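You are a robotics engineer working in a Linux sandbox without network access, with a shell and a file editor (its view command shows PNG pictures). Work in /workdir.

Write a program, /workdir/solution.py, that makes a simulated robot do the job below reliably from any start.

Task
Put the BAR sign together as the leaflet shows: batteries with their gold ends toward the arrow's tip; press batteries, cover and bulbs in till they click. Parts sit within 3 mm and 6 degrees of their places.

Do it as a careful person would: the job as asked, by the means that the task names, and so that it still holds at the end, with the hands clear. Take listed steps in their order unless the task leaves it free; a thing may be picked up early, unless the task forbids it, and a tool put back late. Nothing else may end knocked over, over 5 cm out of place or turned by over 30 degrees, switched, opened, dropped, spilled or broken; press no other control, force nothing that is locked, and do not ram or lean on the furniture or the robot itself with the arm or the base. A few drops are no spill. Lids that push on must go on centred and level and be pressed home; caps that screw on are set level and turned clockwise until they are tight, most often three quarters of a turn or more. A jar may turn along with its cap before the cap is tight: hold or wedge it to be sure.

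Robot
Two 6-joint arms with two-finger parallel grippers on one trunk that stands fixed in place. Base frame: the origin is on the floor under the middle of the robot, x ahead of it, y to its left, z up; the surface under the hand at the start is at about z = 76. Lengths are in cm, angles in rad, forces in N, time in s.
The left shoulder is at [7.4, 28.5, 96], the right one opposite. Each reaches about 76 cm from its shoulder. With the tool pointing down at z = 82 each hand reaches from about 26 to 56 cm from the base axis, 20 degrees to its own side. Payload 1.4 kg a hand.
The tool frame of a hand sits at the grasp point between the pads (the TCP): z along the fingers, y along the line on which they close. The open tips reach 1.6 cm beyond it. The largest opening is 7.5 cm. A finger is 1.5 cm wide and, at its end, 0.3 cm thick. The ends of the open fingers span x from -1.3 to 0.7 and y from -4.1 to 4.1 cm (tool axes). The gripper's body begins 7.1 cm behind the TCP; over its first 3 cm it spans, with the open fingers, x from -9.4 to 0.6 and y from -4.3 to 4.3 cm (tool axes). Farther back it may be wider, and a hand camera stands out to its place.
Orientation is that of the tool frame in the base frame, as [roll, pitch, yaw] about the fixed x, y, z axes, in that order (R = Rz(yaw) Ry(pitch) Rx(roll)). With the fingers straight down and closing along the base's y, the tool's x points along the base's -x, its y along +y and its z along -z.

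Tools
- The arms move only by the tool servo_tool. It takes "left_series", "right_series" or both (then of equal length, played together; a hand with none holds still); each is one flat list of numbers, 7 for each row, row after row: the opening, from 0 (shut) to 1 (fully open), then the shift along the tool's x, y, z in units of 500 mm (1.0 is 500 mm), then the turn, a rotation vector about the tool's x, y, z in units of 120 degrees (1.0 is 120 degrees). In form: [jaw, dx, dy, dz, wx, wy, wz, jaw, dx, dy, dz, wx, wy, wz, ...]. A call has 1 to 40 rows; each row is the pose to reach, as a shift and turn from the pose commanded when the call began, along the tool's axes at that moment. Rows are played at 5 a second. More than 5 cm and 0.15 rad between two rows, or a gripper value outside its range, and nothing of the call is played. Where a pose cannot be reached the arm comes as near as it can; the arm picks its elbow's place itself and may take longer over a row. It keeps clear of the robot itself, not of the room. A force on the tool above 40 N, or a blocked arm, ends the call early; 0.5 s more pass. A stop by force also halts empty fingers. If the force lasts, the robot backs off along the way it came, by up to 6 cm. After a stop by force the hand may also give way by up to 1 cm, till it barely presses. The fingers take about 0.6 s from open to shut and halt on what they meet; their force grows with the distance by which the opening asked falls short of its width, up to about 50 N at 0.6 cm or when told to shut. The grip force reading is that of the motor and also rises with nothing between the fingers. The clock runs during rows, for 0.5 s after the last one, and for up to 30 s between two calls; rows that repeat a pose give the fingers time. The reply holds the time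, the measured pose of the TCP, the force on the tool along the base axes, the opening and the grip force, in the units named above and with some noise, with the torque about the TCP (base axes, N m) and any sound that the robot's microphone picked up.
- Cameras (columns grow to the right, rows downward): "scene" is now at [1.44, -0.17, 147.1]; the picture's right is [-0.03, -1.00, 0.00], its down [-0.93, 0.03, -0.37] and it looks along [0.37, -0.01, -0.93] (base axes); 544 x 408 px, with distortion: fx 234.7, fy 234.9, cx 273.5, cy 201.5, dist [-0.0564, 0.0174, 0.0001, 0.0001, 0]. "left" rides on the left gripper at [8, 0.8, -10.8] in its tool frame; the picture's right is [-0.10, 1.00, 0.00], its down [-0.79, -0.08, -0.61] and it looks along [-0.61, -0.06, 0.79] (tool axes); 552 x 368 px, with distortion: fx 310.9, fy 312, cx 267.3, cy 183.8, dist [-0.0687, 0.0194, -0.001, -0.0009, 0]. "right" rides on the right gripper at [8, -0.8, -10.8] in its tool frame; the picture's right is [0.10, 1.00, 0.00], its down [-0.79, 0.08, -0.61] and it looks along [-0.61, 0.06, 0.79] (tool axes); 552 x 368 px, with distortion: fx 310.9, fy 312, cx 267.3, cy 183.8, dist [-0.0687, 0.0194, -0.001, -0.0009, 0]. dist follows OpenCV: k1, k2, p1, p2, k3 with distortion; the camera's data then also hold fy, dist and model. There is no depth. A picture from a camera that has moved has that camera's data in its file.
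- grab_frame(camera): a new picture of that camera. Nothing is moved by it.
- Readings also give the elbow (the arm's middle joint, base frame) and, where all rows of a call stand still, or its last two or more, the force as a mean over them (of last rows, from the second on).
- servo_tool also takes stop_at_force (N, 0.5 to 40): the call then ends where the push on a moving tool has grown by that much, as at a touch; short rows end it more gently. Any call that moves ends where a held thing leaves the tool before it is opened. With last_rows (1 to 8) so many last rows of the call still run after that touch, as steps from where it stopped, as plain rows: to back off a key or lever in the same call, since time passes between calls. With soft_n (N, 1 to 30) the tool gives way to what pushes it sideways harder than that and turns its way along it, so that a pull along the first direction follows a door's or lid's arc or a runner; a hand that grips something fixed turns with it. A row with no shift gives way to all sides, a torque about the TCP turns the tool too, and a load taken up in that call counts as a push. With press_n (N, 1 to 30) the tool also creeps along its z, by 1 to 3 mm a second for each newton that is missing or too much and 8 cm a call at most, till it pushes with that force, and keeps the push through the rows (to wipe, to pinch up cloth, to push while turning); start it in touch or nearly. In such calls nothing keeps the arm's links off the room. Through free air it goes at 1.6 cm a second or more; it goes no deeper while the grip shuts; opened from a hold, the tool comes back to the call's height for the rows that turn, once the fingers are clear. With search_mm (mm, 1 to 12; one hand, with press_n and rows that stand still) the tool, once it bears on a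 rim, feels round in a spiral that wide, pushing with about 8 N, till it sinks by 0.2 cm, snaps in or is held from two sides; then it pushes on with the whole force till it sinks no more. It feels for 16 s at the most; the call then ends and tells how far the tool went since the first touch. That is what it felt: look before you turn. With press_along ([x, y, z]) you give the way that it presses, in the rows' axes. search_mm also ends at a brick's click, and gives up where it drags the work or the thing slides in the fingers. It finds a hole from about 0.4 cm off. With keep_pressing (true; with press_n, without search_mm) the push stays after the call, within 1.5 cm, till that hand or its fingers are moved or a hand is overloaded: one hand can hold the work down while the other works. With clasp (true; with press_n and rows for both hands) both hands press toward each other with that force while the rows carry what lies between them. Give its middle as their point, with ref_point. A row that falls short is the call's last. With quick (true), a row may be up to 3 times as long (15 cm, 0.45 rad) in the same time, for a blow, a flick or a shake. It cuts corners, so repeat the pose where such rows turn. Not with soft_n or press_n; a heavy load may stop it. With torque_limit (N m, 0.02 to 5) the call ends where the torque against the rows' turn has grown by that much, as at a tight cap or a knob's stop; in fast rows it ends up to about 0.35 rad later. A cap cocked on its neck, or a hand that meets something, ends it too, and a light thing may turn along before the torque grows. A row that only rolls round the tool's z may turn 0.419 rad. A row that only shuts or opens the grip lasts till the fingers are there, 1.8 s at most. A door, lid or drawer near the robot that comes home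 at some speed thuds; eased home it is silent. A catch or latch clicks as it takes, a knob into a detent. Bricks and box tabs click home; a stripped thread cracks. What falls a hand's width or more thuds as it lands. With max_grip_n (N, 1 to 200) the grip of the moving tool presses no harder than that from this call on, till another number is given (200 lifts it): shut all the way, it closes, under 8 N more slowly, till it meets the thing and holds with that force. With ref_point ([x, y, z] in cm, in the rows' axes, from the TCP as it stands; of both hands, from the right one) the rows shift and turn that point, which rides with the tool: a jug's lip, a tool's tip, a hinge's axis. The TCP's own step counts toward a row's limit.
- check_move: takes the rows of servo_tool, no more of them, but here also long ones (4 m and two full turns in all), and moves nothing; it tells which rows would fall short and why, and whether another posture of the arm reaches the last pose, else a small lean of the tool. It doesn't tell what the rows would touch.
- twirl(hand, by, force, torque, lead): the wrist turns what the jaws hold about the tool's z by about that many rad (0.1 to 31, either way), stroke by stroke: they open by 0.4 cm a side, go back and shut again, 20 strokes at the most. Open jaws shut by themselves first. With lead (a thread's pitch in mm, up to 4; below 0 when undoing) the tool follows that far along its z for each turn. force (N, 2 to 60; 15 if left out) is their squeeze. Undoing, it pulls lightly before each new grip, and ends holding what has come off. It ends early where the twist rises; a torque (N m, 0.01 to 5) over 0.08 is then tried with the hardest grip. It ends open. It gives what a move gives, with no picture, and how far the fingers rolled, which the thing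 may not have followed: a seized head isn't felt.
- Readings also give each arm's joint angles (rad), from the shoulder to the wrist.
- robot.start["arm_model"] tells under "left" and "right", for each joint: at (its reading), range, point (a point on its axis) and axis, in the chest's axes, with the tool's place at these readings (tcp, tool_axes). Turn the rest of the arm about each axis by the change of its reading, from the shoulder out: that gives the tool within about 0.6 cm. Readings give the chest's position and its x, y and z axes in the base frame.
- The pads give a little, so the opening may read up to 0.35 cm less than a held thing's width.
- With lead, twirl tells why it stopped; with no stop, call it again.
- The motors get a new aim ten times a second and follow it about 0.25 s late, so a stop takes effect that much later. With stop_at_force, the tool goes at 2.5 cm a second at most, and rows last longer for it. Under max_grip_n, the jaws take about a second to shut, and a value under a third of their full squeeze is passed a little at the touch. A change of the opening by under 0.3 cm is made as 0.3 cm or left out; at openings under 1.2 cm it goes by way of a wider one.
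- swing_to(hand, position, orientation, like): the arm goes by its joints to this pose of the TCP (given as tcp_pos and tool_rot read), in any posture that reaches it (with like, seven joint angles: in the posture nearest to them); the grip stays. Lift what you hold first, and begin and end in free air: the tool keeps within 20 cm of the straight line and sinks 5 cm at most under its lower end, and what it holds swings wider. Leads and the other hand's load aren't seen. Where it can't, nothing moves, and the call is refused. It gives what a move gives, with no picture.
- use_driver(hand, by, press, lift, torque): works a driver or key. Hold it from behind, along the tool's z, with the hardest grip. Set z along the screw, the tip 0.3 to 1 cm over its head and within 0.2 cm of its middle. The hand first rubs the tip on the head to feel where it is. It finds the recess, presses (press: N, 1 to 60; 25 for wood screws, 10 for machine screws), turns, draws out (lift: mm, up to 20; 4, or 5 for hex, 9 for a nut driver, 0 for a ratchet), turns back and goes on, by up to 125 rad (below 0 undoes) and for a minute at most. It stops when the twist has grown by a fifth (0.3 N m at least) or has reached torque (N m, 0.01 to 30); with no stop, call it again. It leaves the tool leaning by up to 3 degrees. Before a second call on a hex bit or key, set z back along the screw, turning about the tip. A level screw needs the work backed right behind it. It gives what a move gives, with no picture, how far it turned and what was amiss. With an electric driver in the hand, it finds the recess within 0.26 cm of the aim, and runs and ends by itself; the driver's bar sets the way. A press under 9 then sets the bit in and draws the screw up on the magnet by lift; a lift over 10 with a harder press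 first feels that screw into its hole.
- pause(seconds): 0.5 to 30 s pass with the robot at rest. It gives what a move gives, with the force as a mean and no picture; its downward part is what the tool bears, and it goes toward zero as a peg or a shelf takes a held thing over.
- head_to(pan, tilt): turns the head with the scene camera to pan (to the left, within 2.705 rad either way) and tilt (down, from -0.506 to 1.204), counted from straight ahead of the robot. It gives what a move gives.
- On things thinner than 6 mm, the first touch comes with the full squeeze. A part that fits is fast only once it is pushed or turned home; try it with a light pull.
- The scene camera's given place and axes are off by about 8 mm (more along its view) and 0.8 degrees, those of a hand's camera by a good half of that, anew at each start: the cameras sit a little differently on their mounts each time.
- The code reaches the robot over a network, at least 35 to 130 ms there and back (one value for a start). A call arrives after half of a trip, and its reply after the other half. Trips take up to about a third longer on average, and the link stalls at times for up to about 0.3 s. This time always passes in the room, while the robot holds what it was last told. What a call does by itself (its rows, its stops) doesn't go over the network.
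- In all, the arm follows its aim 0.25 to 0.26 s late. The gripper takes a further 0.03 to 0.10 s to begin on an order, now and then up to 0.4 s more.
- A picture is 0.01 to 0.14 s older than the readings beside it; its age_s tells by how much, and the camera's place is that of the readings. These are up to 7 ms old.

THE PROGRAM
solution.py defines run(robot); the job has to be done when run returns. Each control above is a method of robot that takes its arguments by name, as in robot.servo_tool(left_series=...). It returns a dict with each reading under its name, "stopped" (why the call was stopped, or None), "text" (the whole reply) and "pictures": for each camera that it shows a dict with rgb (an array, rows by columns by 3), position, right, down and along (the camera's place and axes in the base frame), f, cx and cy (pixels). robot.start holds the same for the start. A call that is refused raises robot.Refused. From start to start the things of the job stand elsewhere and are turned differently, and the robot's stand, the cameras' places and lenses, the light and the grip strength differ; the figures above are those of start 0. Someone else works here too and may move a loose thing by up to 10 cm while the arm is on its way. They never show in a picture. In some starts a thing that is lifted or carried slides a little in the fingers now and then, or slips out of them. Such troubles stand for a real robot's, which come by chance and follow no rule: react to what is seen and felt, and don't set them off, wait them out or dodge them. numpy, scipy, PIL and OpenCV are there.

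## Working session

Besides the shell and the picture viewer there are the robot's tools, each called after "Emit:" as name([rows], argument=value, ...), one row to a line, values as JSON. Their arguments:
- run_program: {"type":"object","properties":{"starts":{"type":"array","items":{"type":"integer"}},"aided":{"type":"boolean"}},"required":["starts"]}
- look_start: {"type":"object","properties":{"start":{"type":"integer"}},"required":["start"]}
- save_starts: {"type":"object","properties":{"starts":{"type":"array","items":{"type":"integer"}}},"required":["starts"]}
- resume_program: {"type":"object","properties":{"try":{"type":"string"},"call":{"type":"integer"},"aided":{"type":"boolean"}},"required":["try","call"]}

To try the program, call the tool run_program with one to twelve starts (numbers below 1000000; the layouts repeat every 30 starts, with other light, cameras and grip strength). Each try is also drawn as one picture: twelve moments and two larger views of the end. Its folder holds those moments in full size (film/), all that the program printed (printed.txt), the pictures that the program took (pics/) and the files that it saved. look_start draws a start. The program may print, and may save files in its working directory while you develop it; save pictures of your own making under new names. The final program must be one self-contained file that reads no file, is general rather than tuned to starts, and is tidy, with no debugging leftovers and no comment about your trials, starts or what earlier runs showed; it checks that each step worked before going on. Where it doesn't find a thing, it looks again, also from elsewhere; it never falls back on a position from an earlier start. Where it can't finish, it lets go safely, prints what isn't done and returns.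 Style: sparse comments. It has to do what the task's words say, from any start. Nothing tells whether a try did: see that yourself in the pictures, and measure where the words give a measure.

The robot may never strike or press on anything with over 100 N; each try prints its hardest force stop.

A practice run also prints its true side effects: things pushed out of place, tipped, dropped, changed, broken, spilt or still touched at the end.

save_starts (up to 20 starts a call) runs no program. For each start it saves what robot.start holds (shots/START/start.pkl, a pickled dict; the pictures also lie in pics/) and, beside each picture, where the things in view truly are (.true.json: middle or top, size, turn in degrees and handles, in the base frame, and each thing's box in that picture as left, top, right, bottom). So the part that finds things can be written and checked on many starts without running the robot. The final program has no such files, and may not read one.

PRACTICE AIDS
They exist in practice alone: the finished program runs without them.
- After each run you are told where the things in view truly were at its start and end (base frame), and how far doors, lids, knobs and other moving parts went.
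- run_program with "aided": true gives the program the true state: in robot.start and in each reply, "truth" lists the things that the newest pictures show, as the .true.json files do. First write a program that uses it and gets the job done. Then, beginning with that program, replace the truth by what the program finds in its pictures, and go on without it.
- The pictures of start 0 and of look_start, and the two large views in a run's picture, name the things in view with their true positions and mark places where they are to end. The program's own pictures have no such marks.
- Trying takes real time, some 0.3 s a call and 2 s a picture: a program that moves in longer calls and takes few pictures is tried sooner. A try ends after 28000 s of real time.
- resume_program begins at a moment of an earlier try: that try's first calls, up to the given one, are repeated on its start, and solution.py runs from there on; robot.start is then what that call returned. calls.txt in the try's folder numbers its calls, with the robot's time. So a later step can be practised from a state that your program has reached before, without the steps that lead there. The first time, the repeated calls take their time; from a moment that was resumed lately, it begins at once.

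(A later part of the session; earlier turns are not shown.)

Emit:
run_program(starts=[50,51,52,53,54,55,56,57,58,59])

```text
start 50: the program ran to its end; ended at 904 s after 502 calls; force stops 0; side effects: none; picture: runs/056_start50/film.png
truly, at the start (base frame, cm): cream letter tile middle [62.5, -31.1, 78.2], turned 7.0 degrees; yellow letter tile middle [70.3, -27.4, 78.2], turned 166.0 degrees; teal letter tile middle [65.3, -18.3, 78.2], turned -104.0 degrees; yellow globe bulb middle [48.9, -21.5, 79.9], turned -90.0 degrees; yellow globe bulb middle [54.7, -21.5, 79.9], turned -90.0 degrees; white globe bulb middle [48.9, -33.5, 79.9], turned -90.0 degrees; white globe bulb middle [54.7, -33.5, 79.9], turned -90.0 degrees; yellow globe bulb middle [54.7, -27.5, 79.9], turned -90.0 degrees; yellow globe bulb middle [54.7, -39.5, 79.9], turned -90.0 degrees; white globe bulb middle [48.9, -39.5, 79.9], turned -90.0 degrees; yellow globe bulb middle [48.9, -27.5, 79.9], turned -90.0 degrees; battery middle [48.7, 17.0, 77.9], turned -90.0 degrees; battery middle [40.0, 24.8, 76.7], turned -19.0 degrees; battery cover middle [74.1, -40.3, 78.2], turned 73.0 degrees; blunt pencil middle [47.5, -65.1, 76.4], turned -91.0 degrees; blunt pencil middle [49.7, -65.1, 76.4], turned -90.0 degrees
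truly, at the end (base frame, cm): cream letter tile middle [60.9, 20.9, 80.0], turned -90.0 degrees; yellow letter tile middle [60.9, 15.5, 80.0], turned -90.0 degrees; teal letter tile middle [60.9, 10.1, 80.0], turned -90.0 degrees; yellow globe bulb middle [67.0, 5.5, 81.2], turned -60.0 degrees; yellow globe bulb middle [61.0, 0.1, 81.2], turned -45.0 degrees; white globe bulb middle [66.0, 15.1, 81.2], turned 0.0 degrees; white globe bulb middle [56.0, 15.1, 81.2], turned -31.0 degrees; yellow globe bulb middle [55.0, 5.5, 81.2], turned -45.0 degrees; yellow globe bulb middle [56.0, 23.6, 81.2], turned -30.0 degrees; white globe bulb middle [61.0, 4.9, 81.2], turned -15.0 degrees; yellow globe bulb middle [66.0, 23.6, 81.2], turned -14.0 degrees; battery cover middle [61.0, 28.4, 80.1], turned 90.0 degrees; teal t-shirt middle [34.1, 68.9, 79.1], its own corners (two of the hem, then the upper outer ends) [[30.9, 67.8, 76.9], [33.5, 67.1, 76.1], [39.9, 60.3, 76.1], [31.4, 78.9, 76.2]], the middle of its top edge [38.5, 70.6, 76.2], 21% lying open; blunt pencil middle [47.5, -65.1, 76.4], turned -91.0 degrees; blunt pencil middle [49.7, -65.1, 76.4], turned -90.0 degrees; folded booklet middle [56.0, 58.0, 76.1], turned 5.0 degrees
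truly, parts that move: coin tube rack slides from 0 (shut) to 40 (open) mm: -0 at the start, -0 to -0 on the way, -0 at the end; coin sorter crank turns from 0 (shut) to 360 (open) degrees: -0 at the start, -0 to -0 on the way, -0 at the end
Trying again: the tile A is not where it was.
The sign is assembled.

start 51: the program ran to its end; ended at 958 s after 500 calls; force stops 0; side effects: none; picture: runs/056_start51/film.png
truly, at the start (base frame, cm): cream letter tile middle [61.8, -18.2, 78.2], turned 177.0 degrees; yellow letter tile middle [62.1, -25.8, 78.2], turned -3.0 degrees; teal letter tile middle [61.7, -35.0, 78.2], turned -90.0 degrees; yellow globe bulb middle [48.9, -16.5, 79.9], turned -90.0 degrees; yellow globe bulb middle [54.7, -16.5, 79.9], turned -90.0 degrees; white globe bulb middle [48.9, -28.5, 79.9], turned -90.0 degrees; white globe bulb middle [54.7, -28.5, 79.9], turned -90.0 degrees; yellow globe bulb middle [54.7, -22.5, 79.9], turned -90.0 degrees; yellow globe bulb middle [54.7, -34.5, 79.9], turned -90.0 degrees; white globe bulb middle [48.9, -34.5, 79.9], turned -90.0 degrees; yellow globe bulb middle [48.9, -22.5, 79.9], turned -90.0 degrees; battery middle [43.8, 21.3, 77.4], turned 178.0 degrees; battery middle [37.8, 37.6, 76.7], turned -109.0 degrees; battery cover middle [70.6, -34.7, 78.2], turned -119.0 degrees; blunt pencil middle [47.5, -60.1, 76.4], turned -91.0 degrees; blunt pencil middle [49.7, -60.1, 76.4], turned -90.0 degrees
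truly, at the end (base frame, cm): cream letter tile middle [61.0, 26.0, 80.0], turned -90.0 degrees; yellow letter tile middle [60.9, 20.6, 80.0], turned -90.0 degrees; teal letter tile middle [60.9, 15.2, 80.0], turned -90.0 degrees; yellow globe bulb middle [66.9, 10.6, 81.2], turned -60.0 degrees; yellow globe bulb middle [60.9, 5.2, 81.2], turned -75.0 degrees; white globe bulb middle [66.0, 20.2, 81.2], turned -27.0 degrees; white globe bulb middle [56.0, 20.2, 81.2], turned -31.0 degrees; yellow globe bulb middle [54.9, 10.6, 81.2], turned -76.0 degrees; yellow globe bulb middle [56.0, 28.7, 81.2], turned -16.0 degrees; white globe bulb middle [60.9, 10.0, 81.2], turned 3.0 degrees; yellow globe bulb middle [66.0, 28.7, 81.2], turned -179.0 degrees; battery cover middle [61.0, 33.5, 80.1], turned -90.0 degrees; teal t-shirt middle [34.1, 73.9, 79.1], its own corners (two of the hem, then the upper outer ends) [[30.9, 72.8, 76.9], [33.5, 72.2, 76.1], [39.9, 65.3, 76.1], [31.4, 83.9, 76.2]], the middle of its top edge [38.4, 75.6, 76.2], 21% lying open; blunt pencil middle [47.5, -60.1, 76.4], turned -91.0 degrees; blunt pencil middle [49.7, -60.1, 76.4], turned -90.0 degrees; top right desk drawer middle [35.5, -52.0, 59.5], slid to 0.0 (shut 0.0, open 29.7)
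truly, parts that move: coin tube rack slides from 0 (shut) to 40 (open) mm: -0 at the start, -0 to -0 on the way, -0 at the end; coin sorter crank turns from 0 (shut) to 360 (open) degrees: -0 at the start, -0 to -0 on the way, -0 at the end; top right desk drawer slides from 0 (shut) to 297 (open) mm: 0 at the start, 0 to 0 on the way, 0 at the end
The sign is assembled.

start 52: the program ran to its end; ended at 892 s after 491 calls; force stops 0; side effects: none; picture: runs/056_start52/film.png
truly, at the start (base frame, cm): cream letter tile middle [61.7, -37.0, 78.2], turned -90.0 degrees; yellow letter tile middle [65.8, -25.4, 78.2], turned -92.0 degrees; teal letter tile middle [60.3, -43.7, 78.2], turned -17.0 degrees; yellow globe bulb middle [48.9, -26.5, 79.9], turned -90.0 degrees; yellow globe bulb middle [54.7, -26.5, 79.9], turned -90.0 degrees; white globe bulb middle [48.9, -38.5, 79.9], turned -90.0 degrees; white globe bulb middle [54.7, -38.5, 79.9], turned -90.0 degrees; yellow globe bulb middle [54.7, -32.5, 79.9], turned -90.0 degrees; yellow globe bulb middle [54.7, -44.5, 79.9], turned -90.0 degrees; white globe bulb middle [48.9, -44.5, 79.9], turned -90.0 degrees; yellow globe bulb middle [48.9, -32.5, 79.9], turned -90.0 degrees; battery middle [38.6, 2.3, 76.7], turned -64.0 degrees; battery middle [38.9, 28.3, 76.7], turned 57.0 degrees; battery cover middle [69.5, -39.0, 78.2], turned -94.0 degrees; arrow sign middle [61.0, 9.9, 78.8], turned -90.0 degrees; green project board middle [60.5, -10.5, 77.5], turned -90.0 degrees
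truly, at the end (base frame, cm): cream letter tile middle [60.9, 16.0, 80.0], turned -90.0 degrees; yellow letter tile middle [61.0, 10.5, 80.0], turned -90.0 degrees; teal letter tile middle [60.9, 5.1, 80.0], turned -90.0 degrees; yellow globe bulb middle [67.0, 0.5, 81.2], turned -30.0 degrees; yellow globe bulb middle [61.0, -4.9, 81.2], turned -75.0 degrees; white globe bulb middle [66.0, 10.1, 81.2], turned 0.0 degrees; white globe bulb middle [56.0, 10.1, 81.2], turned -30.0 degrees; yellow globe bulb middle [55.0, 0.5, 81.2], turned -45.0 degrees; yellow globe bulb middle [56.0, 18.6, 81.2], turned -16.0 degrees; white globe bulb middle [61.0, -0.1, 81.2], turned -29.0 degrees; yellow globe bulb middle [66.0, 18.6, 81.2], turned 1.0 degrees; battery cover middle [61.0, 23.4, 80.1], turned -90.0 degrees; teal t-shirt middle [34.1, 63.9, 79.1], its own corners (two of the hem, then the upper outer ends) [[30.9, 62.8, 76.9], [33.5, 62.1, 76.1], [39.9, 55.3, 76.1], [31.4, 73.9, 76.2]], the middle of its top edge [38.5, 65.6, 76.2], 21% lying open; blunt pencil middle [47.5, -70.1, 76.4], turned -91.0 degrees; folded booklet middle [56.0, 53.0, 76.1], turned 5.0 degrees; top left desk drawer middle [35.5, 59.6, 59.5], slid to 0.0 (shut 0.0, open 29.7)
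truly, parts that move: coin tube rack slides from 0 (shut) to 40 (open) mm: -0 at the start, -0 to -0 on the way, -0 at the end; coin sorter crank turns from 0 (shut) to 360 (open) degrees: -0 at the start, -0 to -0 on the way, -0 at the end; top left desk drawer slides from 0 (shut) to 297 (open) mm: 0 at the start, 0 to 0 on the way, 0 at the end
The sign is assembled.

start 53: the program ran to its end; ended at 956 s after 515 calls; force stops 0; side effects: none; picture: runs/056_start53/film.png
truly, at the start (base frame, cm): cream letter tile middle [61.7, -37.0, 78.2], turned -90.0 degrees; yellow letter tile middle [68.9, -24.6, 78.2], turned -22.0 degrees; teal letter tile middle [60.7, -29.7, 78.2], turned -147.0 degrees; yellow globe bulb middle [48.9, -26.5, 79.9], turned -90.0 degrees; yellow globe bulb middle [54.7, -26.5, 79.9], turned -90.0 degrees; white globe bulb middle [48.9, -38.5, 79.9], turned -90.0 degrees; white globe bulb middle [54.7, -38.5, 79.9], turned -90.0 degrees; yellow globe bulb middle [54.7, -32.5, 79.9], turned -90.0 degrees; yellow globe bulb middle [54.7, -44.5, 79.9], turned -90.0 degrees; white globe bulb middle [48.9, -44.5, 79.9], turned -90.0 degrees; yellow globe bulb middle [48.9, -32.5, 79.9], turned -90.0 degrees; battery middle [42.9, 12.4, 76.7], turned -44.0 degrees; battery middle [39.7, 24.5, 76.7], turned -10.0 degrees; battery cover middle [69.5, -45.2, 78.2], turned -110.0 degrees; blunt pencil middle [47.5, -70.1, 76.4], turned -91.0 degrees; arrow sign middle [61.0, 9.9, 78.8], turned -90.0 degrees
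truly, at the end (base frame, cm): cream letter tile middle [60.9, 15.9, 80.0], turned -90.0 degrees; yellow letter tile middle [60.9, 10.5, 80.0], turned -90.0 degrees; teal letter tile middle [60.9, 5.1, 80.0], turned -90.0 degrees; yellow globe bulb middle [67.0, 0.5, 81.2], turned -15.0 degrees; yellow globe bulb middle [61.0, -4.9, 81.2], turned -76.0 degrees; white globe bulb middle [61.0, -0.1, 81.2], turned -75.0 degrees; white globe bulb middle [66.0, 10.1, 81.2], turned -15.0 degrees; yellow globe bulb middle [55.0, 0.5, 81.2], turned -46.0 degrees; yellow globe bulb middle [56.0, 18.6, 81.2], turned -16.0 degrees; white globe bulb middle [56.0, 10.1, 81.2], turned -16.0 degrees; yellow globe bulb middle [66.0, 18.6, 81.2], turned 0.0 degrees; battery cover middle [61.0, 23.4, 80.1], turned -90.0 degrees; teal t-shirt middle [34.1, 63.9, 79.1], its own corners (two of the hem, then the upper outer ends) [[30.9, 62.8, 76.9], [33.5, 62.1, 76.1], [39.9, 55.3, 76.1], [31.4, 73.9, 76.2]], the middle of its top edge [38.5, 65.6, 76.2], 21% lying open; blunt pencil middle [47.5, -70.1, 76.4], turned -91.0 degrees; blunt pencil middle [49.7, -70.1, 76.4], turned -90.0 degrees; folded booklet middle [56.0, 53.0, 76.1], turned 5.0 degrees
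truly, parts that move: coin tube rack slides from 0 (shut) to 40 (open) mm: -0 at the start, -0 to -0 on the way, -0 at the end; coin sorter crank turns from 0 (shut) to 360 (open) degrees: -0 at the start, -0 to -0 on the way, -0 at the end; top right desk drawer slides from 0 (shut) to 297 (open) mm: 0 at the start, 0 to 0 on the way, 0 at the end
solution.py:1419: RuntimeWarning: invalid value encountered in arccos
  return cost[0] + (np.arccos(-tools[0, :, 2, 2]) / (28 * DEG)) ** 4, tools[0]
Trying again: the tile R is not where it was.
The sign is assembled.

start 54: the program ran to its end; ended at 860 s after 468 calls; force stops 0; side effects: none; picture: runs/056_start54/film.png
truly, at the start (base frame, cm): cream letter tile middle [63.8, -23.5, 78.2], turned -84.0 degrees; yellow letter tile middle [71.6, -19.1, 78.2], turned -55.0 degrees; teal letter tile middle [61.7, -40.0, 78.2], turned -90.0 degrees; yellow globe bulb middle [48.9, -21.5, 79.9], turned -90.0 degrees; yellow globe bulb middle [54.7, -21.5, 79.9], turned -90.0 degrees; white globe bulb middle [48.9, -33.5, 79.9], turned -90.0 degrees; white globe bulb middle [54.7, -33.5, 79.9], turned -90.0 degrees; yellow globe bulb middle [54.7, -27.5, 79.9], turned -90.0 degrees; yellow globe bulb middle [54.7, -39.5, 79.9], turned -90.0 degrees; white globe bulb middle [48.9, -39.5, 79.9], turned -90.0 degrees; yellow globe bulb middle [48.9, -27.5, 79.9], turned -90.0 degrees; battery middle [39.3, 26.7, 76.7], turned 13.0 degrees; battery cover middle [71.8, -38.6, 78.2], turned -174.0 degrees; blunt pencil middle [47.5, -65.1, 76.4], turned -91.0 degrees; blunt pencil middle [49.7, -65.1, 76.4], turned -90.0 degrees; green project board middle [60.5, -5.5, 77.5], turned -90.0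 degrees
truly, at the end (base frame, cm): cream letter tile middle [60.9, 20.9, 80.0], turned -90.0 degrees; yellow letter tile middle [60.9, 15.5, 80.0], turned -90.0 degrees; teal letter tile middle [61.0, 10.1, 80.0], turned -90.0 degrees; yellow globe bulb middle [67.0, 5.5, 81.2], turned -60.0 degrees; yellow globe bulb middle [61.0, 0.1, 81.2], turned -58.0 degrees; white globe bulb middle [66.0, 15.1, 81.2], turned 179.0 degrees; white globe bulb middle [56.0, 15.1, 81.2], turned -15.0 degrees; yellow globe bulb middle [55.0, 5.5, 81.2], turned -44.0 degrees; yellow globe bulb middle [56.0, 23.6, 81.2], turned 1.0 degrees; white globe bulb middle [61.0, 4.9, 81.2], turned -15.0 degrees; yellow globe bulb middle [66.0, 23.6, 81.2], turned 16.0 degrees; battery cover middle [61.0, 28.4, 80.1], turned -90.0 degrees; teal t-shirt middle [34.1, 68.9, 79.1], its own corners (two of the hem, then the upper outer ends) [[30.9, 67.8, 76.9], [33.5, 67.2, 76.1], [39.9, 60.3, 76.1], [31.4, 78.9, 76.2]], the middle of its top edge [38.4, 70.6, 76.2], 21% lying open; blunt pencil middle [47.5, -65.1, 76.4], turned -91.0 degrees; blunt pencil middle [49.7, -65.1, 76.4], turned -90.0 degrees; top right desk drawer middle [35.5, -57.0, 59.5], slid to 0.0 (shut 0.0, open 29.7)
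truly, parts that move: coin tube rack slides from 0 (shut) to 40 (open) mm: -0 at the start, -0 to -0 on the way, -0 at the end; coin sorter crank turns from 0 (shut) to 360 (open) degrees: -0 at the start, -0 to -0 on the way, -0 at the end; top right desk drawer slides from 0 (shut) to 297 (open) mm: 0 at the start, 0 to 0 on the way, 0 at the end
The sign is assembled.

start 55: the program ran to its end; ended at 885 s after 483 calls; force stops 0; side effects: none; picture: runs/056_start55/film.png
truly, at the start (base frame, cm): cream letter tile middle [56.7, -32.0, 78.2], turned -90.0 degrees; yellow letter tile middle [60.2, -23.6, 78.2], turned -172.0 degrees; teal letter tile middle [56.7, -40.0, 78.2], turned -90.0 degrees; yellow globe bulb middle [43.9, -21.5, 79.9], turned -90.0 degrees; yellow globe bulb middle [49.7, -21.5, 79.9], turned -90.0 degrees; white globe bulb middle [43.9, -33.5, 79.9], turned -90.0 degrees; white globe bulb middle [49.7, -33.5, 79.9], turned -90.0 degrees; yellow globe bulb middle [49.7, -27.5, 79.9], turned -90.0 degrees; yellow globe bulb middle [49.7, -39.5, 79.9], turned -90.0 degrees; white globe bulb middle [43.9, -39.5, 79.9], turned -90.0 degrees; yellow globe bulb middle [43.9, -27.5, 79.9], turned -90.0 degrees; battery middle [36.8, 14.1, 76.7], turned -28.0 degrees; battery middle [35.7, 22.3, 76.7], turned 137.0 degrees; battery cover middle [64.1, -36.6, 78.2], turned -97.0 degrees; blunt pencil middle [42.5, -65.1, 76.4], turned -91.0 degrees; blunt pencil middle [44.7, -65.1, 76.4], turned -90.0 degrees
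truly, at the end (base frame, cm): cream letter tile middle [55.9, 21.1, 80.0], turned -90.0 degrees; yellow letter tile middle [55.9, 15.7, 80.0], turned -90.0 degrees; teal letter tile middle [55.9, 10.3, 80.0], turned -90.0 degrees; yellow globe bulb middle [61.9, 5.7, 81.2], turned -31.0 degrees; yellow globe bulb middle [55.8, 0.3, 81.2], turned -74.0 degrees; white globe bulb middle [60.9, 15.3, 81.2], turned -147.0 degrees; white globe bulb middle [50.9, 15.3, 81.2], turned -163.0 degrees; yellow globe bulb middle [49.9, 5.7, 81.2], turned -74.0 degrees; yellow globe bulb middle [50.9, 23.8, 81.2], turned 28.0 degrees; white globe bulb middle [55.8, 5.1, 81.2], turned -90.0 degrees; yellow globe bulb middle [60.9, 23.8, 81.2], turned -12.0 degrees; battery cover middle [55.9, 28.6, 80.1], turned 90.0 degrees; teal t-shirt middle [29.1, 68.9, 79.1], its own corners (two of the hem, then the upper outer ends) [[25.9, 67.8, 76.9], [28.5, 67.1, 76.1], [34.9, 60.3, 76.1], [26.4, 78.9, 76.2]], the middle of its top edge [33.5, 70.6, 76.2], 21% lying open; blunt pencil middle [42.5, -65.1, 76.4], turned -91.0 degrees; blunt pencil middle [44.7, -65.1, 76.4], turned -90.0 degrees; folded booklet middle [51.0, 58.0, 76.1], turned 5.0 degrees
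truly, parts that move: coin tube rack slides from 0 (shut) to 40 (open) mm: -0 at the start, -0 to -0 on the way, -0 at the end; coin sorter crank turns from 0 (shut) to 360 (open) degrees: -0 at the start, -0 to -0 on the way, -0 at the end
Trying again: the cover is not where it was.
The sign is assembled.

start 56: the program ran to its end; ended at 919 s after 492 calls; force stops 0; side effects: none; picture: runs/056_start56/film.png
truly, at the start (base frame, cm): cream letter tile middle [60.4, -24.4, 78.2], turned -98.0 degrees; yellow letter tile middle [68.4, -17.8, 78.2], turned -176.0 degrees; teal letter tile middle [63.4, -34.1, 78.2], turned 116.0 degrees; yellow globe bulb middle [48.9, -16.5, 79.9], turned -90.0 degrees; yellow globe bulb middle [54.7, -16.5, 79.9], turned -90.0 degrees; white globe bulb middle [48.9, -28.5, 79.9], turned -90.0 degrees; white globe bulb middle [54.7, -28.5, 79.9], turned -90.0 degrees; yellow globe bulb middle [54.7, -22.5, 79.9], turned -90.0 degrees; yellow globe bulb middle [54.7, -34.5, 79.9], turned -90.0 degrees; white globe bulb middle [48.9, -34.5, 79.9], turned -90.0 degrees; yellow globe bulb middle [48.9, -22.5, 79.9], turned -90.0 degrees; battery middle [42.3, 22.4, 76.7], turned -40.0 degrees; battery middle [38.3, 45.0, 76.7], turned 33.0 degrees; battery cover middle [74.2, -33.6, 78.2], turned 118.0 degrees; blunt pencil middle [47.5, -60.1, 76.4], turned -91.0 degrees; blunt pencil middle [49.7, -60.1, 76.4], turned -90.0 degrees
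truly, at the end (base frame, cm): cream letter tile middle [60.9, 25.9, 80.0], turned -90.0 degrees; yellow letter tile middle [60.9, 20.5, 80.0], turned -90.0 degrees; teal letter tile middle [61.0, 15.1, 80.0], turned -90.0 degrees; yellow globe bulb middle [67.0, 10.5, 81.2], turned -45.0 degrees; yellow globe bulb middle [61.0, 5.1, 81.2], turned -60.0 degrees; white globe bulb middle [66.0, 20.1, 81.2], turned 2.0 degrees; white globe bulb middle [56.0, 20.1, 81.2], turned -45.0 degrees; yellow globe bulb middle [55.0, 10.5, 81.2], turned -46.0 degrees; yellow globe bulb middle [56.0, 28.6, 81.2], turned -180.0 degrees; white globe bulb middle [61.0, 9.9, 81.2], turned 0.0 degrees; yellow globe bulb middle [66.0, 28.6, 81.2], turned 1.0 degrees; battery cover middle [61.0, 33.4, 80.1], turned -90.0 degrees; teal t-shirt middle [34.1, 73.9, 79.1], its own corners (two of the hem, then the upper outer ends) [[30.9, 72.8, 76.9], [33.5, 72.2, 76.1], [39.9, 65.3, 76.1], [31.4, 83.9, 76.2]], the middle of its top edge [38.4, 75.6, 76.2], 21% lying open; blunt pencil middle [47.5, -60.1, 76.4], turned -91.0 degrees; blunt pencil middle [49.7, -60.1, 76.4], turned -90.0 degrees; top right desk drawer middle [35.5, -52.0, 59.5], slid to 0.0 (shut 0.0, open 29.7)
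truly, parts that move: coin tube rack slides from 0 (shut) to 40 (open) mm: -0 at the start, -0 to -0 on the way, -0 at the end; coin sorter crank turns from 0 (shut) to 360 (open) degrees: -0 at the start, -0 to -0 on the way, -0 at the end; top right desk drawer slides from 0 (shut) to 297 (open) mm: 0 at the start, 0 to 0 on the way, 0 at the end
Trying again: the battery is not where it was.
The sign is assembled.

start 57: the program ran to its end; ended at 957 s after 501 calls; force stops 0; side effects: none; picture: runs/056_start57/film.png
truly, at the start (base frame, cm): cream letter tile middle [67.8, -38.4, 78.2], turned 135.0 degrees; yellow letter tile middle [54.9, -24.9, 78.2], turned 8.0 degrees; teal letter tile middle [62.2, -18.6, 78.2], turned 1.0 degrees; yellow globe bulb middle [43.9, -21.5, 79.9], turned -90.0 degrees; yellow globe bulb middle [49.7, -21.5, 79.9], turned -90.0 degrees; white globe bulb middle [43.9, -33.5, 79.9], turned -90.0 degrees; white globe bulb middle [49.7, -33.5, 79.9], turned -90.0 degrees; yellow globe bulb middle [49.7, -27.5, 79.9], turned -90.0 degrees; yellow globe bulb middle [49.7, -39.5, 79.9], turned -90.0 degrees; white globe bulb middle [43.9, -39.5, 79.9], turned -90.0 degrees; yellow globe bulb middle [43.9, -27.5, 79.9], turned -90.0 degrees; battery middle [37.3, 20.4, 76.7], turned 58.0 degrees; battery middle [33.4, 22.7, 76.7], turned 124.0 degrees; battery cover middle [59.2, -42.6, 78.2], turned -104.0 degrees; blunt pencil middle [42.5, -65.1, 76.4], turned -91.0 degrees; blunt pencil middle [44.7, -65.1, 76.4], turned -90.0 degrees
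truly, at the end (base frame, cm): cream letter tile middle [56.0, 20.9, 80.0], turned -90.0 degrees; yellow letter tile middle [56.0, 15.5, 80.0], turned -90.0 degrees; teal letter tile middle [56.0, 10.1, 80.0], turned -90.0 degrees; yellow globe bulb middle [62.0, 5.5, 81.2], turned -29.0 degrees; yellow globe bulb middle [56.0, 0.1, 81.2], turned -74.0 degrees; white globe bulb middle [61.0, 15.1, 81.2], turned -166.0 degrees; white globe bulb middle [51.0, 15.1, 81.2], turned -164.0 degrees; yellow globe bulb middle [50.0, 5.5, 81.2], turned -28.0 degrees; yellow globe bulb middle [51.0, 23.6, 81.2], turned -150.0 degrees; white globe bulb middle [56.0, 4.9, 81.2], turned 2.0 degrees; yellow globe bulb middle [61.0, 23.6, 81.2], turned -29.0 degrees; battery cover middle [56.0, 28.4, 80.1], turned -90.0 degrees; teal t-shirt middle [29.1, 68.9, 79.1], its own corners (two of the hem, then the upper outer ends) [[25.9, 67.8, 76.9], [28.5, 67.1, 76.1], [34.9, 60.3, 76.1], [26.4, 78.9, 76.2]], the middle of its top edge [33.5, 70.6, 76.2], 21% lying open; blunt pencil middle [42.5, -65.1, 76.4], turned -91.0 degrees; blunt pencil middle [44.7, -65.1, 76.4], turned -90.0 degrees; folded booklet middle [51.0, 58.0, 76.1], turned 5.0 degrees
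truly, parts that move: coin tube rack slides from 0 (shut) to 40 (open) mm: -0 at the start, -0 to -0 on the way, -0 at the end; coin sorter crank turns from 0 (shut) to 360 (open) degrees: -0 at the start, -0 to -0 on the way, -0 at the end
solution.py:1419: RuntimeWarning: invalid value encountered in arccos
  return cost[0] + (np.arccos(-tools[0, :, 2, 2]) / (28 * DEG)) ** 4, tools[0]
The sign is assembled.

start 58: the program ran to its end; ended at 921 s after 495 calls; force stops 0; side effects: none; picture: runs/056_start58/film.png
truly, at the start (base frame, cm): cream letter tile middle [57.1, -35.5, 78.2], turned 17.0 degrees; yellow letter tile middle [66.8, -18.1, 78.2], turned 70.0 degrees; teal letter tile middle [56.2, -20.8, 78.2], turned -8.0 degrees; yellow globe bulb middle [43.9, -21.5, 79.9], turned -90.0 degrees; yellow globe bulb middle [49.7, -21.5, 79.9], turned -90.0 degrees; white globe bulb middle [43.9, -33.5, 79.9], turned -90.0 degrees; white globe bulb middle [49.7, -33.5, 79.9], turned -90.0 degrees; yellow globe bulb middle [49.7, -27.5, 79.9], turned -90.0 degrees; yellow globe bulb middle [49.7, -39.5, 79.9], turned -90.0 degrees; white globe bulb middle [43.9, -39.5, 79.9], turned -90.0 degrees; yellow globe bulb middle [43.9, -27.5, 79.9], turned -90.0 degrees; battery middle [39.1, 17.0, 76.7], turned 88.0 degrees; battery middle [38.4, 31.9, 76.7], turned 115.0 degrees; battery cover middle [69.6, -41.1, 78.2], turned -136.0 degrees; blunt pencil middle [42.5, -65.1, 76.4], turned -91.0 degrees; arrow sign middle [56.0, 14.9, 78.8], turned -90.0 degrees
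truly, at the end (base frame, cm): cream letter tile middle [55.9, 20.9, 80.0], turned -90.0 degrees; yellow letter tile middle [55.9, 15.5, 80.0], turned -90.0 degrees; teal letter tile middle [56.0, 10.1, 80.0], turned -90.0 degrees; yellow globe bulb middle [62.0, 5.5, 81.2], turned -29.0 degrees; yellow globe bulb middle [56.0, 0.1, 81.2], turned -60.0 degrees; white globe bulb middle [61.0, 15.1, 81.2], turned 1.0 degrees; white globe bulb middle [51.0, 15.1, 81.2], turned -30.0 degrees; yellow globe bulb middle [50.0, 5.5, 81.2], turned -59.0 degrees; yellow globe bulb middle [51.0, 23.6, 81.2], turned -136.0 degrees; white globe bulb middle [56.0, 4.9, 81.2], turned 1.0 degrees; yellow globe bulb middle [61.0, 23.6, 81.2], turned 152.0 degrees; battery cover middle [56.0, 28.4, 80.1], turned -90.0 degrees; teal t-shirt middle [29.1, 68.9, 79.1], its own corners (two of the hem, then the upper outer ends) [[25.9, 67.8, 76.9], [28.5, 67.1, 76.1], [34.9, 60.3, 76.1], [26.4, 78.9, 76.2]], the middle of its top edge [33.5, 70.6, 76.2], 21% lying open; blunt pencil middle [42.5, -65.1, 76.4], turned -91.0 degrees; blunt pencil middle [44.7, -65.1, 76.4], turned -90.0 degrees; folded booklet middle [51.0, 58.0, 76.1], turned 5.0 degrees
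truly, parts that move: coin tube rack slides from 0 (shut) to 40 (open) mm: -0 at the start, -0 to -0 on the way, -0 at the end; coin sorter crank turns from 0 (shut) to 360 (open) degrees: -0 at the start, -0 to -0 on the way, -0 at the end
The sign is assembled.

start 59: the program ran to its end; ended at 875 s after 471 calls; force stops 0; side effects: none; picture: runs/056_start59/film.png
truly, at the start (base frame, cm): cream letter tile middle [64.8, -27.7, 78.2], turned -129.0 degrees; yellow letter tile middle [59.1, -18.4, 78.2], turned 163.0 degrees; teal letter tile middle [56.7, -40.0, 78.2], turned -90.0 degrees; yellow globe bulb middle [43.9, -21.5, 79.9], turned -90.0 degrees; yellow globe bulb middle [49.7, -21.5, 79.9], turned -90.0 degrees; white globe bulb middle [43.9, -33.5, 79.9], turned -90.0 degrees; white globe bulb middle [49.7, -33.5, 79.9], turned -90.0 degrees; yellow globe bulb middle [49.7, -27.5, 79.9], turned -90.0 degrees; yellow globe bulb middle [49.7, -39.5, 79.9], turned -90.0 degrees; white globe bulb middle [43.9, -39.5, 79.9], turned -90.0 degrees; yellow globe bulb middle [43.9, -27.5, 79.9], turned -90.0 degrees; battery middle [40.9, 18.3, 77.9], turned -66.0 degrees; battery middle [36.9, 24.6, 76.7], turned -23.0 degrees; battery cover middle [66.3, -37.0, 78.2], turned -90.0 degrees; blunt pencil middle [42.5, -65.1, 76.4], turned -91.0 degrees; blunt pencil middle [44.7, -65.1, 76.4], turned -90.0 degrees
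truly, at the end (base frame, cm): cream letter tile middle [55.9, 21.0, 80.0], turned -90.0 degrees; yellow letter tile middle [56.0, 15.6, 80.0], turned -89.0 degrees; teal letter tile middle [55.9, 10.1, 80.0], turned -90.0 degrees; yellow globe bulb middle [61.9, 5.6, 81.2], turned -28.0 degrees; yellow globe bulb middle [55.9, 0.2, 81.2], turned -74.0 degrees; white globe bulb middle [61.0, 15.2, 81.2], turned -13.0 degrees; white globe bulb middle [51.0, 15.2, 81.2], turned 16.0 degrees; yellow globe bulb middle [49.9, 5.6, 81.2], turned -44.0 degrees; yellow globe bulb middle [34.1, -0.1, 77.1], turned 152.0 degrees; white globe bulb middle [55.9, 5.0, 81.2], turned 0.0 degrees; yellow globe bulb middle [61.0, 23.7, 81.2], turned -13.0 degrees; battery cover middle [56.0, 28.5, 80.1], turned 90.0 degrees; teal t-shirt middle [29.1, 68.9, 79.1], its own corners (two of the hem, then the upper outer ends) [[25.9, 67.8, 76.9], [28.5, 67.1, 76.1], [34.9, 60.3, 76.1], [26.4, 78.9, 76.2]], the middle of its top edge [33.5, 70.6, 76.2], 21% lying open; blunt pencil middle [42.5, -65.1, 76.4], turned -91.0 degrees; blunt pencil middle [44.7, -65.1, 76.4], turned -90.0 degrees; folded booklet middle [51.0, 58.0, 76.1], turned 5.0 degrees
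truly, parts that move: coin tube rack slides from 0 (shut) to 40 (open) mm: -0 at the start, -0 to -0 on the way, -0 at the end; coin sorter crank turns from 0 (shut) to 360 (open) degrees: -0 at the start, -0 to -0 on the way, -0 at the end
solution.py:1419: RuntimeWarning: invalid value encountered in arccos
  return cost[0] + (np.arccos(-tools[0, :, 2, 2]) / (28 * DEG)) ** 4, tools[0]
Trying again: there is no place for the yellow bulb.
Trying again: there is no place for the yellow bulb.
Trying again: there is no place for the yellow bulb.
Trying again: there is no place for the yellow bulb.
Trying again: there is no place for the yellow bulb.
Trying again: there is no place for the yellow bulb.
Trying again: there is no place for the yellow bulb.
Trying again: there is no place for the yellow bulb.
Trying again: there is no place for the yellow bulb.
Trying again: there is no place for the yellow bulb.
Trying again: there is no place for the yellow bulb.
Trying again: there is no place for the yellow bulb.
Trying again: there is no place for the yellow bulb.
Trying again: there is no place for the yellow bulb.
Trying again: there is no place for the yellow bulb.
Trying again: there is no place for the yellow bulb.
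Trying again: there is no place for the yellow bulb.
Giving up: the yellow bulb is not in its place.
While withdrawing: there is no place for the yellow bulb.
While withdrawing: there is no place for the yellow bulb.
Not done: yellow bulb
```

```bash
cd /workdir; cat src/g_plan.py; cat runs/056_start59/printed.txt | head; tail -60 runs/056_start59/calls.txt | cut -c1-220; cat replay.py
```

```text
# ---------------------------------------------------------------- choosing grips

NEVER, HOVER = 1e3, 3.5 * Z


class Planner(Room):
    """Chooses arms, holds and stopping places. Costs are sums of small risks; NEVER marks what cannot be done."""
    shunned = ()

    def costs(self, arm, tools, openings, boxes, spare):
        """The cost of standing at each tool pose, from the arm's stretch and the hand's nearness to the boxes."""
        shape, tools = tools.shape[:-2], tools.reshape(-1, 4, 4)
        openings, cost = np.broadcast_to(openings, shape).ravel(), np.full(len(tools), NEVER)
        wrists = tools[:, :3, 3] - 20 * tools[:, :3, 2]
        live = np.flatnonzero((norm((wrists - arm.base)[:, :2]) < 57) & (tools[:, 2, 2] < -0.3))
        if len(live):
            margin = arm.inverse(shifted(tools[live], HOVER))[1]
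            live, margin = live[margin > spare], margin[margin > spare]
            cost[live] = 20 * np.maximum(0.55 - margin, 0) ** 2 + 6 * np.exp(-margin / 0.06)
        for opening in np.unique(openings[live]):
            mine, balls = live[openings[live] == opening], hand_points(opening)
            P = balls[:, :3] @ tools[mine, :3, :3].transpose(0, 2, 1) + tools[mine, None, :3, 3]
            radius = np.broadcast_to(balls[:, 3] + 0.5 * (balls[:, 3] > 0), P.shape[:2])
            owner = np.broadcast_to(np.arange(len(mine))[:, None], P.shape[:2])
            P, radius, owner = P.reshape(-1, 3), radius.ravel(), owner.ravel()
            order = np.argsort(P[:, 2] - radius)
            P, radius, owner = P[order], radius[order], owner[order]
            bottom = P[:, 2] - radius
            for B, half in boxes:
                low = np.searchsorted(bottom, B[2, 3] + np.abs(B[2, :3]) @ half + 1)
                gaps, near = np.full(len(mine), 9.0), clearance(P[:low], [(B, half)], 4.2) - radius[:low]
                np.minimum.at(gaps, owner[:low][near < 1], near[near < 1])
                cost[mine] += np.where(gaps > 0.04, 5 * np.exp(-np.maximum(gaps, 0) / 0.2), NEVER)
        for failed in self.shunned:
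            cost += 5 * np.exp(-np.square((tools - failed)[:, :3] * (4, 4, 4, 0.7)).sum((1, 2)))
        return cost.reshape(shape)

    def least(self, arm, places, turns, extra, holds, room, boxes, spare=0.015):
        """For each place and hold, the least cost over the turns of the part, and the tool pose that gives it."""
        tools = places[:, None, None] @ np.array(turns)[None, None] @ np.array([hold[0] for hold in holds])[None, :, None]
        openings = np.minimum(np.round(np.array([[hold[1] + room] for hold in holds]) * 4) / 4, FULL)
        cost = self.costs(arm, tools, openings, boxes, spare) + extra
        best = cost.argmin(2)
        i, j = np.indices(best.shape)
        return cost[i, j, best], tools[i, j, best]

    def grasps(self, arm, part, holds, boxes, extra=0):
        """Cost and tool pose of picking the part up, for each hold. If it seems to lie too low, so does all around it."""
        lowest = min(apply(part.pose, part.hull), key=lambda point: point[2])
        sunk = self.ground(*self.loose)(lowest) - lowest[2]
        boxes = carried(pose(-sunk * Z), boxes) if 0 < sunk < 0.7 else boxes
        extra = part.awkwardness(part.twins) + extra
        cost, tools = self.least(arm, part.pose[None], part.twins, extra, holds, part.room, boxes)
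        return cost[0], tools[0]

    def way_in(self, part, arm, tool):
        """The way down to a grip: upright in the fingers' plane or, where that grazes something, slanting from behind."""
        upright = Z - tool[2, 1] * tool[:3, 1]
        slanting = 0.4 * upright + 0.6 * tool[:3, 2] / tool[2, 2]
        gaps = [arm.gaps(np.array([shifted(tool, height * way) for height in (1, 2, 3)]), self.boxes(part), arm.width).min()
                for way in (upright, slanting)]
        return slanting if gaps[0] < min(0.9, gaps[1] - 0.3) else upright

    def seatings(self, arm, part, seat, holds):
        """Cost and tool pose of putting the part in its seat, for each hold. A hold not yet taken needs more margin."""
        room, spare = (0.1, 0.06) if len(arm.load) else (0.6, 0.14)
        cost, tools = self.least(arm, (self.sign.pose @ seat)[None], part.twins, part.awkwardness(part.twins), holds, room,
                                 self.boxes(part), spare)
        return cost[0] + (np.arccos(-tools[0, :, 2, 2]) / (28 * DEG)) ** 4, tools[0]

    def stops(self, part, aside=False):
        """Free, level places where the part can be set down, in all its turns: between the arms, or aside."""
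        columns = np.arange(18, 43, 4) if aside else np.arange(-16, 13, 4)
        places = apply(self.board.pose, grid(columns, (-31, -26, -21, -10, -5), [0]))
        ground, ring = self.ground(part), grid(*[np.linspace(-1, 1, 9) * (norm(part.half[:2]) + 1.2)] * 2, [0])
        under = ground(places[:, None] + ring)
        places[:, 2] = under.max(1)
        places = places[(np.ptp(under, axis=1) < 0.05) & (under.max(1) < TABLE + BOARD_HEIGHT + 0.1) & (places[:, 0] > 32)]
        return np.array([shifted(stance, p) for p in places for stance in part.stances]).reshape(-1, 4, 4)

    def onward(self, part, seat, stops):
        """What it costs to pick the part up at each stop and seat it."""
        total, holds, boxes = np.full(len(stops), NEVER), part.holds, self.boxes(part)
        turns = [twin for twin in part.twins if twin[2, 2] > 0.9999]
        for arm in self.arms:
            cost = self.seatings(arm, part, seat, holds)[0] + [hold[2] for hold in holds]
            best = [i for i in np.argsort(cost)[:4] if cost[i] < NEVER]
            if best:
                picking = self.least(arm, stops, turns, 0, [holds[i] for i in best], part.room, boxes)[0]
                total = np.minimum(total, (picking + cost[best]).min(1))
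            if part.fallen:
                slope = max(hold[0][2, 2] for hold in holds)
                righting = [hold for hold in holds if hold[0][2, 2] > slope - 0.01]
                total = np.minimum(total, 20 + self.least(arm, stops, turns, 0, righting, part.room, boxes)[0].min(1))
        return np.minimum(total, 25 + 0.2 * norm(stops[:, :2, 3] - (38, 0)) + 20 * (1 - stops[:, 2, 2]))

    def set_downs(self, arm, part, stops, hold):
        """Cost and tool pose of setting the part down at each stop. It may be let go leaning, but little on its edge."""
        places = stops[:, None] @ np.array([pose(R=rot(hold[0][:3, 1] * lean)) for lean in part.leans])
        lowest = (places[:, :, 2, :3] @ part.hull.T).min(2)
        places[:, :, 2, 3] += lowest[:, :1] - lowest
        turns = [twin for twin in part.twins if twin[2, 2] > 0.9999]
        cost, tools = self.least(arm, places.reshape(-1, 4, 4), turns, 0, [hold], part.room, self.boxes(part))
        toppling = np.outer(np.abs(stops[:, 2, 2]) < 0.5, np.abs(part.leans) > 0.25)
        cost = cost.reshape(toppling.shape) + 30 * np.square(part.leans) + NEVER * toppling
        return cost.min(1), tools.reshape(places.shape)[np.arange(len(stops)), cost.argmin(1)]

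    def pickups(self, part, *ignored):
        """Ways to pick the part up, as (cost, arm, hold, tool pose), cheapest first."""
        holds, boxes, ways = part.holds + part.skewed, self.boxes(part, *ignored), []
        for arm in self.arms:
            grasps = zip(holds, *self.grasps(arm, part, holds, boxes))
            ways += [(cost + hold[2], arm, hold, tool) for hold, cost, tool in grasps if cost < NEVER]
        return sorted(ways, key=lambda way: way[0])

    def plan(self, part, seat):
        """The best way to pick the part up, followed by whether it is then seated or only handed on."""
        pickups, stops, ways, sides = self.pickups(part), self.stops(part), [], {}
        for arm in self.arms:
            mine = [way for way in pickups if way[1] is arm][:600]
            if mine and part.ready:
                seating = self.seatings(arm, part, seat, [way[2] for way in mine])[0]
                ways += [(way[0] + cost, *way[1:], True) for way, cost in zip(mine, seating)]
        if pickups and len(stops) and min((way[0] for way in ways), default=NEVER) > part.relay:
            onward = self.onward(part, seat, stops)
            for way in pickups:
                closing, pointing = way[2][0][:3, 1:3].T
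                sides.setdefault((way[1], *np.round(closing / 1.5), *np.round(3 * pointing * part.fallen)), []).append(way)
            ways += [(cost + part.relay + (self.set_downs(arm, part, stops, hold)[0] + onward).min(), arm, hold, tool, False)
                     for side in sides.values() for cost, arm, hold, tool in side[:2]]
        best = min(ways, key=lambda way: way[0], default=None)
        return best if best and best[0] < NEVER else None

    def blockers(self, part):
        """The fewest loose parts that keep the hand from a good grip on this one."""
        others = [other for other in self.loose if other is not part and other.pose is not None]
        choices = []
        for cost, arm, hold, tool in self.pickups(part, *others)[:150]:
            opening = min(hold[1] + part.room, FULL)
            near = [other for other in others if arm.gaps(tool[None], carried(other.pose, other.solid), opening)[0] < 0.8]
            choices.append((cost + 3 * len(near), near))
        return min(choices, key=lambda choice: choice[0], default=(0, []))[1]

    @staticmethod
    def stretch(arm, T):
        """How hard a slab is to reach at this pose: its distance, and more if it does not face the arm."""
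        out = T[:3, 3] - arm.base
        return norm(out[:2]) + 3 * abs((heading(T[:3, 0]) - heading(out) + np.pi / 4) % (np.pi / 2) - np.pi / 4)

    def nudge(self, arm, part):
        """A sideways push that turns and draws a slab toward the arm: the shut hand's pose before it, and its shift."""
        centre, out, options = part.pose[:3, 3], unit((part.pose[:3, 3] - arm.base) * (1, 1, 0)), []
        hands = grid(heading(out) + np.arange(-2, 3) * 0.26, (0.35, 0.55, 0.75, 0.9, 1.05), (-np.pi / 2, 0, np.pi / 2), (1, 1.5))
        for side, end, veer in itertools.product(range(4), (-1, -0.5, 0, 0.5, 1), (-0.45, 0, 0.45)):
            face = part.pose @ level((0, 0, 0), side * np.pi / 2)
            spot = apply(face, (-part.half[side % 2], end * (part.half[1 - side % 2] - 1.0), 0))
            inward = unit(face[:3, 0] * (1, 1, 0))
            push, lever = 1.8 * rot(Z * veer) @ inward, np.cross(Z, spot - centre) / 2.7
            slide = np.linalg.solve(np.eye(3) + np.outer(lever, lever), push)
            after = pose(centre + slide, rot(Z * (lever @ slide) / 2.7) @ part.pose[:3, :3])
            gain = self.stretch(arm, part.pose) - self.stretch(arm, after) - max(slide @ out, 0)
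            for way, tilt, roll, gap in hands if gain > 0.15 else []:
                turn = hand_turn(way, tilt, roll)
                start = pose(spot - gap * inward - turn @ (0.2, 0, 1.3), turn)
                options.append((start, push + (gap - 0.45) * inward, tilt ** 2 + gap - 8 * gain))
        if not options:
            return None, None
        starts, shifts, cost = (np.array(column) for column in zip(*options))
        ends = np.array([shifted(T, shift) for T, shift in zip(starts, shifts)])
        cost += self.costs(arm, starts, 0, self.boxes(), 0.05) + self.costs(arm, ends, 0, self.boxes(part), 0.05)
        return (starts[cost.argmin()], shifts[cost.argmin()]) if cost.min() < NEVER / 2 else (None, None)

solution.py:1419: RuntimeWarning: invalid value encountered in arccos
  return cost[0] + (np.arccos(-tools[0, :, 2, 2]) / (28 * DEG)) ** 4, tools[0]
Trying again: there is no place for the yellow bulb.
Trying again: there is no place for the yellow bulb.
Trying again: there is no place for the yellow bulb.
Trying again: there is no place for the yellow bulb.
Trying again: there is no place for the yellow bulb.
Trying again: there is no place for the yellow bulb.
Trying again: there is no place for the yellow bulb.
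Trying again: there is no place for the yellow bulb.
412 748.0 s servo_tool
413 749.8 s servo_tool
414 752.4 s servo_tool
415 754.8 s servo_tool
416 756.1 s servo_tool
417 757.9 s servo_tool
418 758.0 s grab_frame
419 761.6 s servo_tool
420 761.7 s grab_frame
421 764.1 s servo_tool
422 764.2 s grab_frame
423 766.6 s servo_tool
424 768.2 s servo_tool
425 769.4 s servo_tool
426 769.5 s grab_frame
427 773.7 s servo_tool
428 773.8 s grab_frame
429 775.1 s servo_tool
430 775.2 s grab_frame
431 776.7 s servo_tool
432 778.3 s servo_tool
433 778.4 s grab_frame
434 780.1 s servo_tool
435 781.9 s servo_tool
436 784.3 s servo_tool
437 786.3 s servo_tool
438 787.7 s servo_tool
439 789.4 s servo_tool
440 789.5 s grab_frame
441 794.7 s servo_tool
442 794.8 s grab_frame
443 801.1 s servo_tool
444 801.2 s grab_frame
445 803.7 s servo_tool
446 805.3 s servo_tool
447 806.5 s servo_tool
448 806.5 s grab_frame
449 815.6 s servo_tool
450 819.2 s servo_tool
451 819.3 s grab_frame
452 822.5 s servo_tool
453 823.6 s servo_tool
454 825.2 s servo_tool
455 826.4 s servo_tool
456 828.4 s servo_tool
457 828.5 s grab_frame
458 840.6 s servo_tool
459 847.9 s servo_tool
460 847.9 s grab_frame
461 850.8 s servo_tool
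462 852.4 s servo_tool
463 853.5 s servo_tool
464 853.6 s grab_frame
465 862.4 s servo_tool
466 863.5 s servo_tool
467 865.1 s servo_tool
468 866.3 s servo_tool
469 867.9 s servo_tool
470 868.0 s grab_frame
471 875.2 s servo_tool
# python3 replay.py RUN START : feeds a plain run's recorded pictures through Dev (servo replies are synthesized)
import sys,json,os
exec(open(os.environ.get('LIB','/workdir/lib.py')).read()); exec(open('/workdir/dev.py').read())
from PIL import Image
run,start=sys.argv[1],sys.argv[2]
files=[f for f in sorted(glob.glob(f'/workdir/runs/{run}/pics/*.json')) if not os.path.basename(f).startswith('000') and 'true' not in f]
S0=pickle.load(open(f'/workdir/shots/{start}/start.pkl','rb'))
class Done(Exception): pass
def loadpic(f):
    d=json.load(open(f)); d['rgb']=np.asarray(Image.open(f[:-5]+'.png').convert('RGB')); return d
class Fake:
    class Refused(Exception): pass
    def __init__(s): s.start=S0; s.i=0; s.t=0; s.job=None; s.cmd={}; s.width={'left':7.5,'right':7.5}; s.span=2.5; s.snap=False
    def reply(s,side,T):
        arm=s.job.arms[side=='right']
        q=arm.inverse(T[None],None,False)[0][0]
        return {side+'_tcp_pos':T[:3,3].tolist(),side+'_tool_rot':Rotation.from_matrix(T[:3,:3]).as_euler('xyz').tolist(),side+'_joint angles':np.insert(q,2,0).tolist(),
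                side+'_width':s.width[side],side+'_contact_force':[0,0,0],'stopped':None,'text':'','t':s.t,'heard':'snap' if s.snap else None}
    def head_to(s,**k): return {'stopped':None}
    def swing_to(s,hand,position,orientation,like): return s.reply(hand,pose(position,Rotation.from_euler('xyz',orientation).as_matrix()))
    def servo_tool(s,**k):
        side=list(k)[0].split('_')[0]; row=np.array(k[side+'_series'][-7:]); arm=s.job.arms[side=='right']
        T=arm.command@motion(np.r_[row[4:]*120*DEG,row[1:4]*50])
        s.width[side]=row[0]*7.5 if row[0]>0 else s.span
        q=arm.inverse(T[None],arm.q,False)[0]-TRAIL*arm.way
        return s.reply(side,arm.chain(q)[0][0])
    def grab_frame(s,camera):
        if s.i>=len(files): raise Done
        f=files[s.i]; s.i+=1; n=int(os.path.basename(f)[:3])
        if camera not in f: print('MISMATCH',camera,f); raise Done
        d=loadpic(f); SPY.n=n
        if camera!='scene':
            arm=s.job.arms[camera=='right']; T=Picture(d).place@inv(MOUNT[camera])
            off=between(arm.read,T)
            if norm(off[3:])>0.45 or norm(off[:3])>0.04: print('   pic',n,'differs',off[3:],np.round(off[:3]/DEG,1))
            arm.note(s.reply(camera,T))
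        return {'pictures':{camera:d},'stopped':None}
class Re(Dev):
    def press(s): s.say('  pressed (assumed)'); return True
    def take(s,part,arm,hold,tool):
        FAKE.span=hold[1]-0.05; return super().take(part,arm,hold,tool)
    def spot(s,part,pic,within):
        if super().spot(part,pic,within): return True
        if sys._getframe(1).f_code.co_name=='set_down': return super().spot(part,pic,9)
        return False
    def descend(s,arm,tool,*a):
        try: return super().descend(arm,tool,*a)
        except Trouble as t: print('descend',t)
FAKE=Fake(); SPY=Spy(FAKE); T0=time.time()
job=Re(SPY); FAKE.job=job; JOB[:]=[job]
MOUNT={a.side:a.mount.copy() for a in job.arms}
os.makedirs(f'/workdir/runs/R{run}',exist_ok=True); os.chdir(f'/workdir/runs/R{run}')
try: job.assemble()
except Done: pass
finally: save('pics',PICS); save('states',STATES)
```

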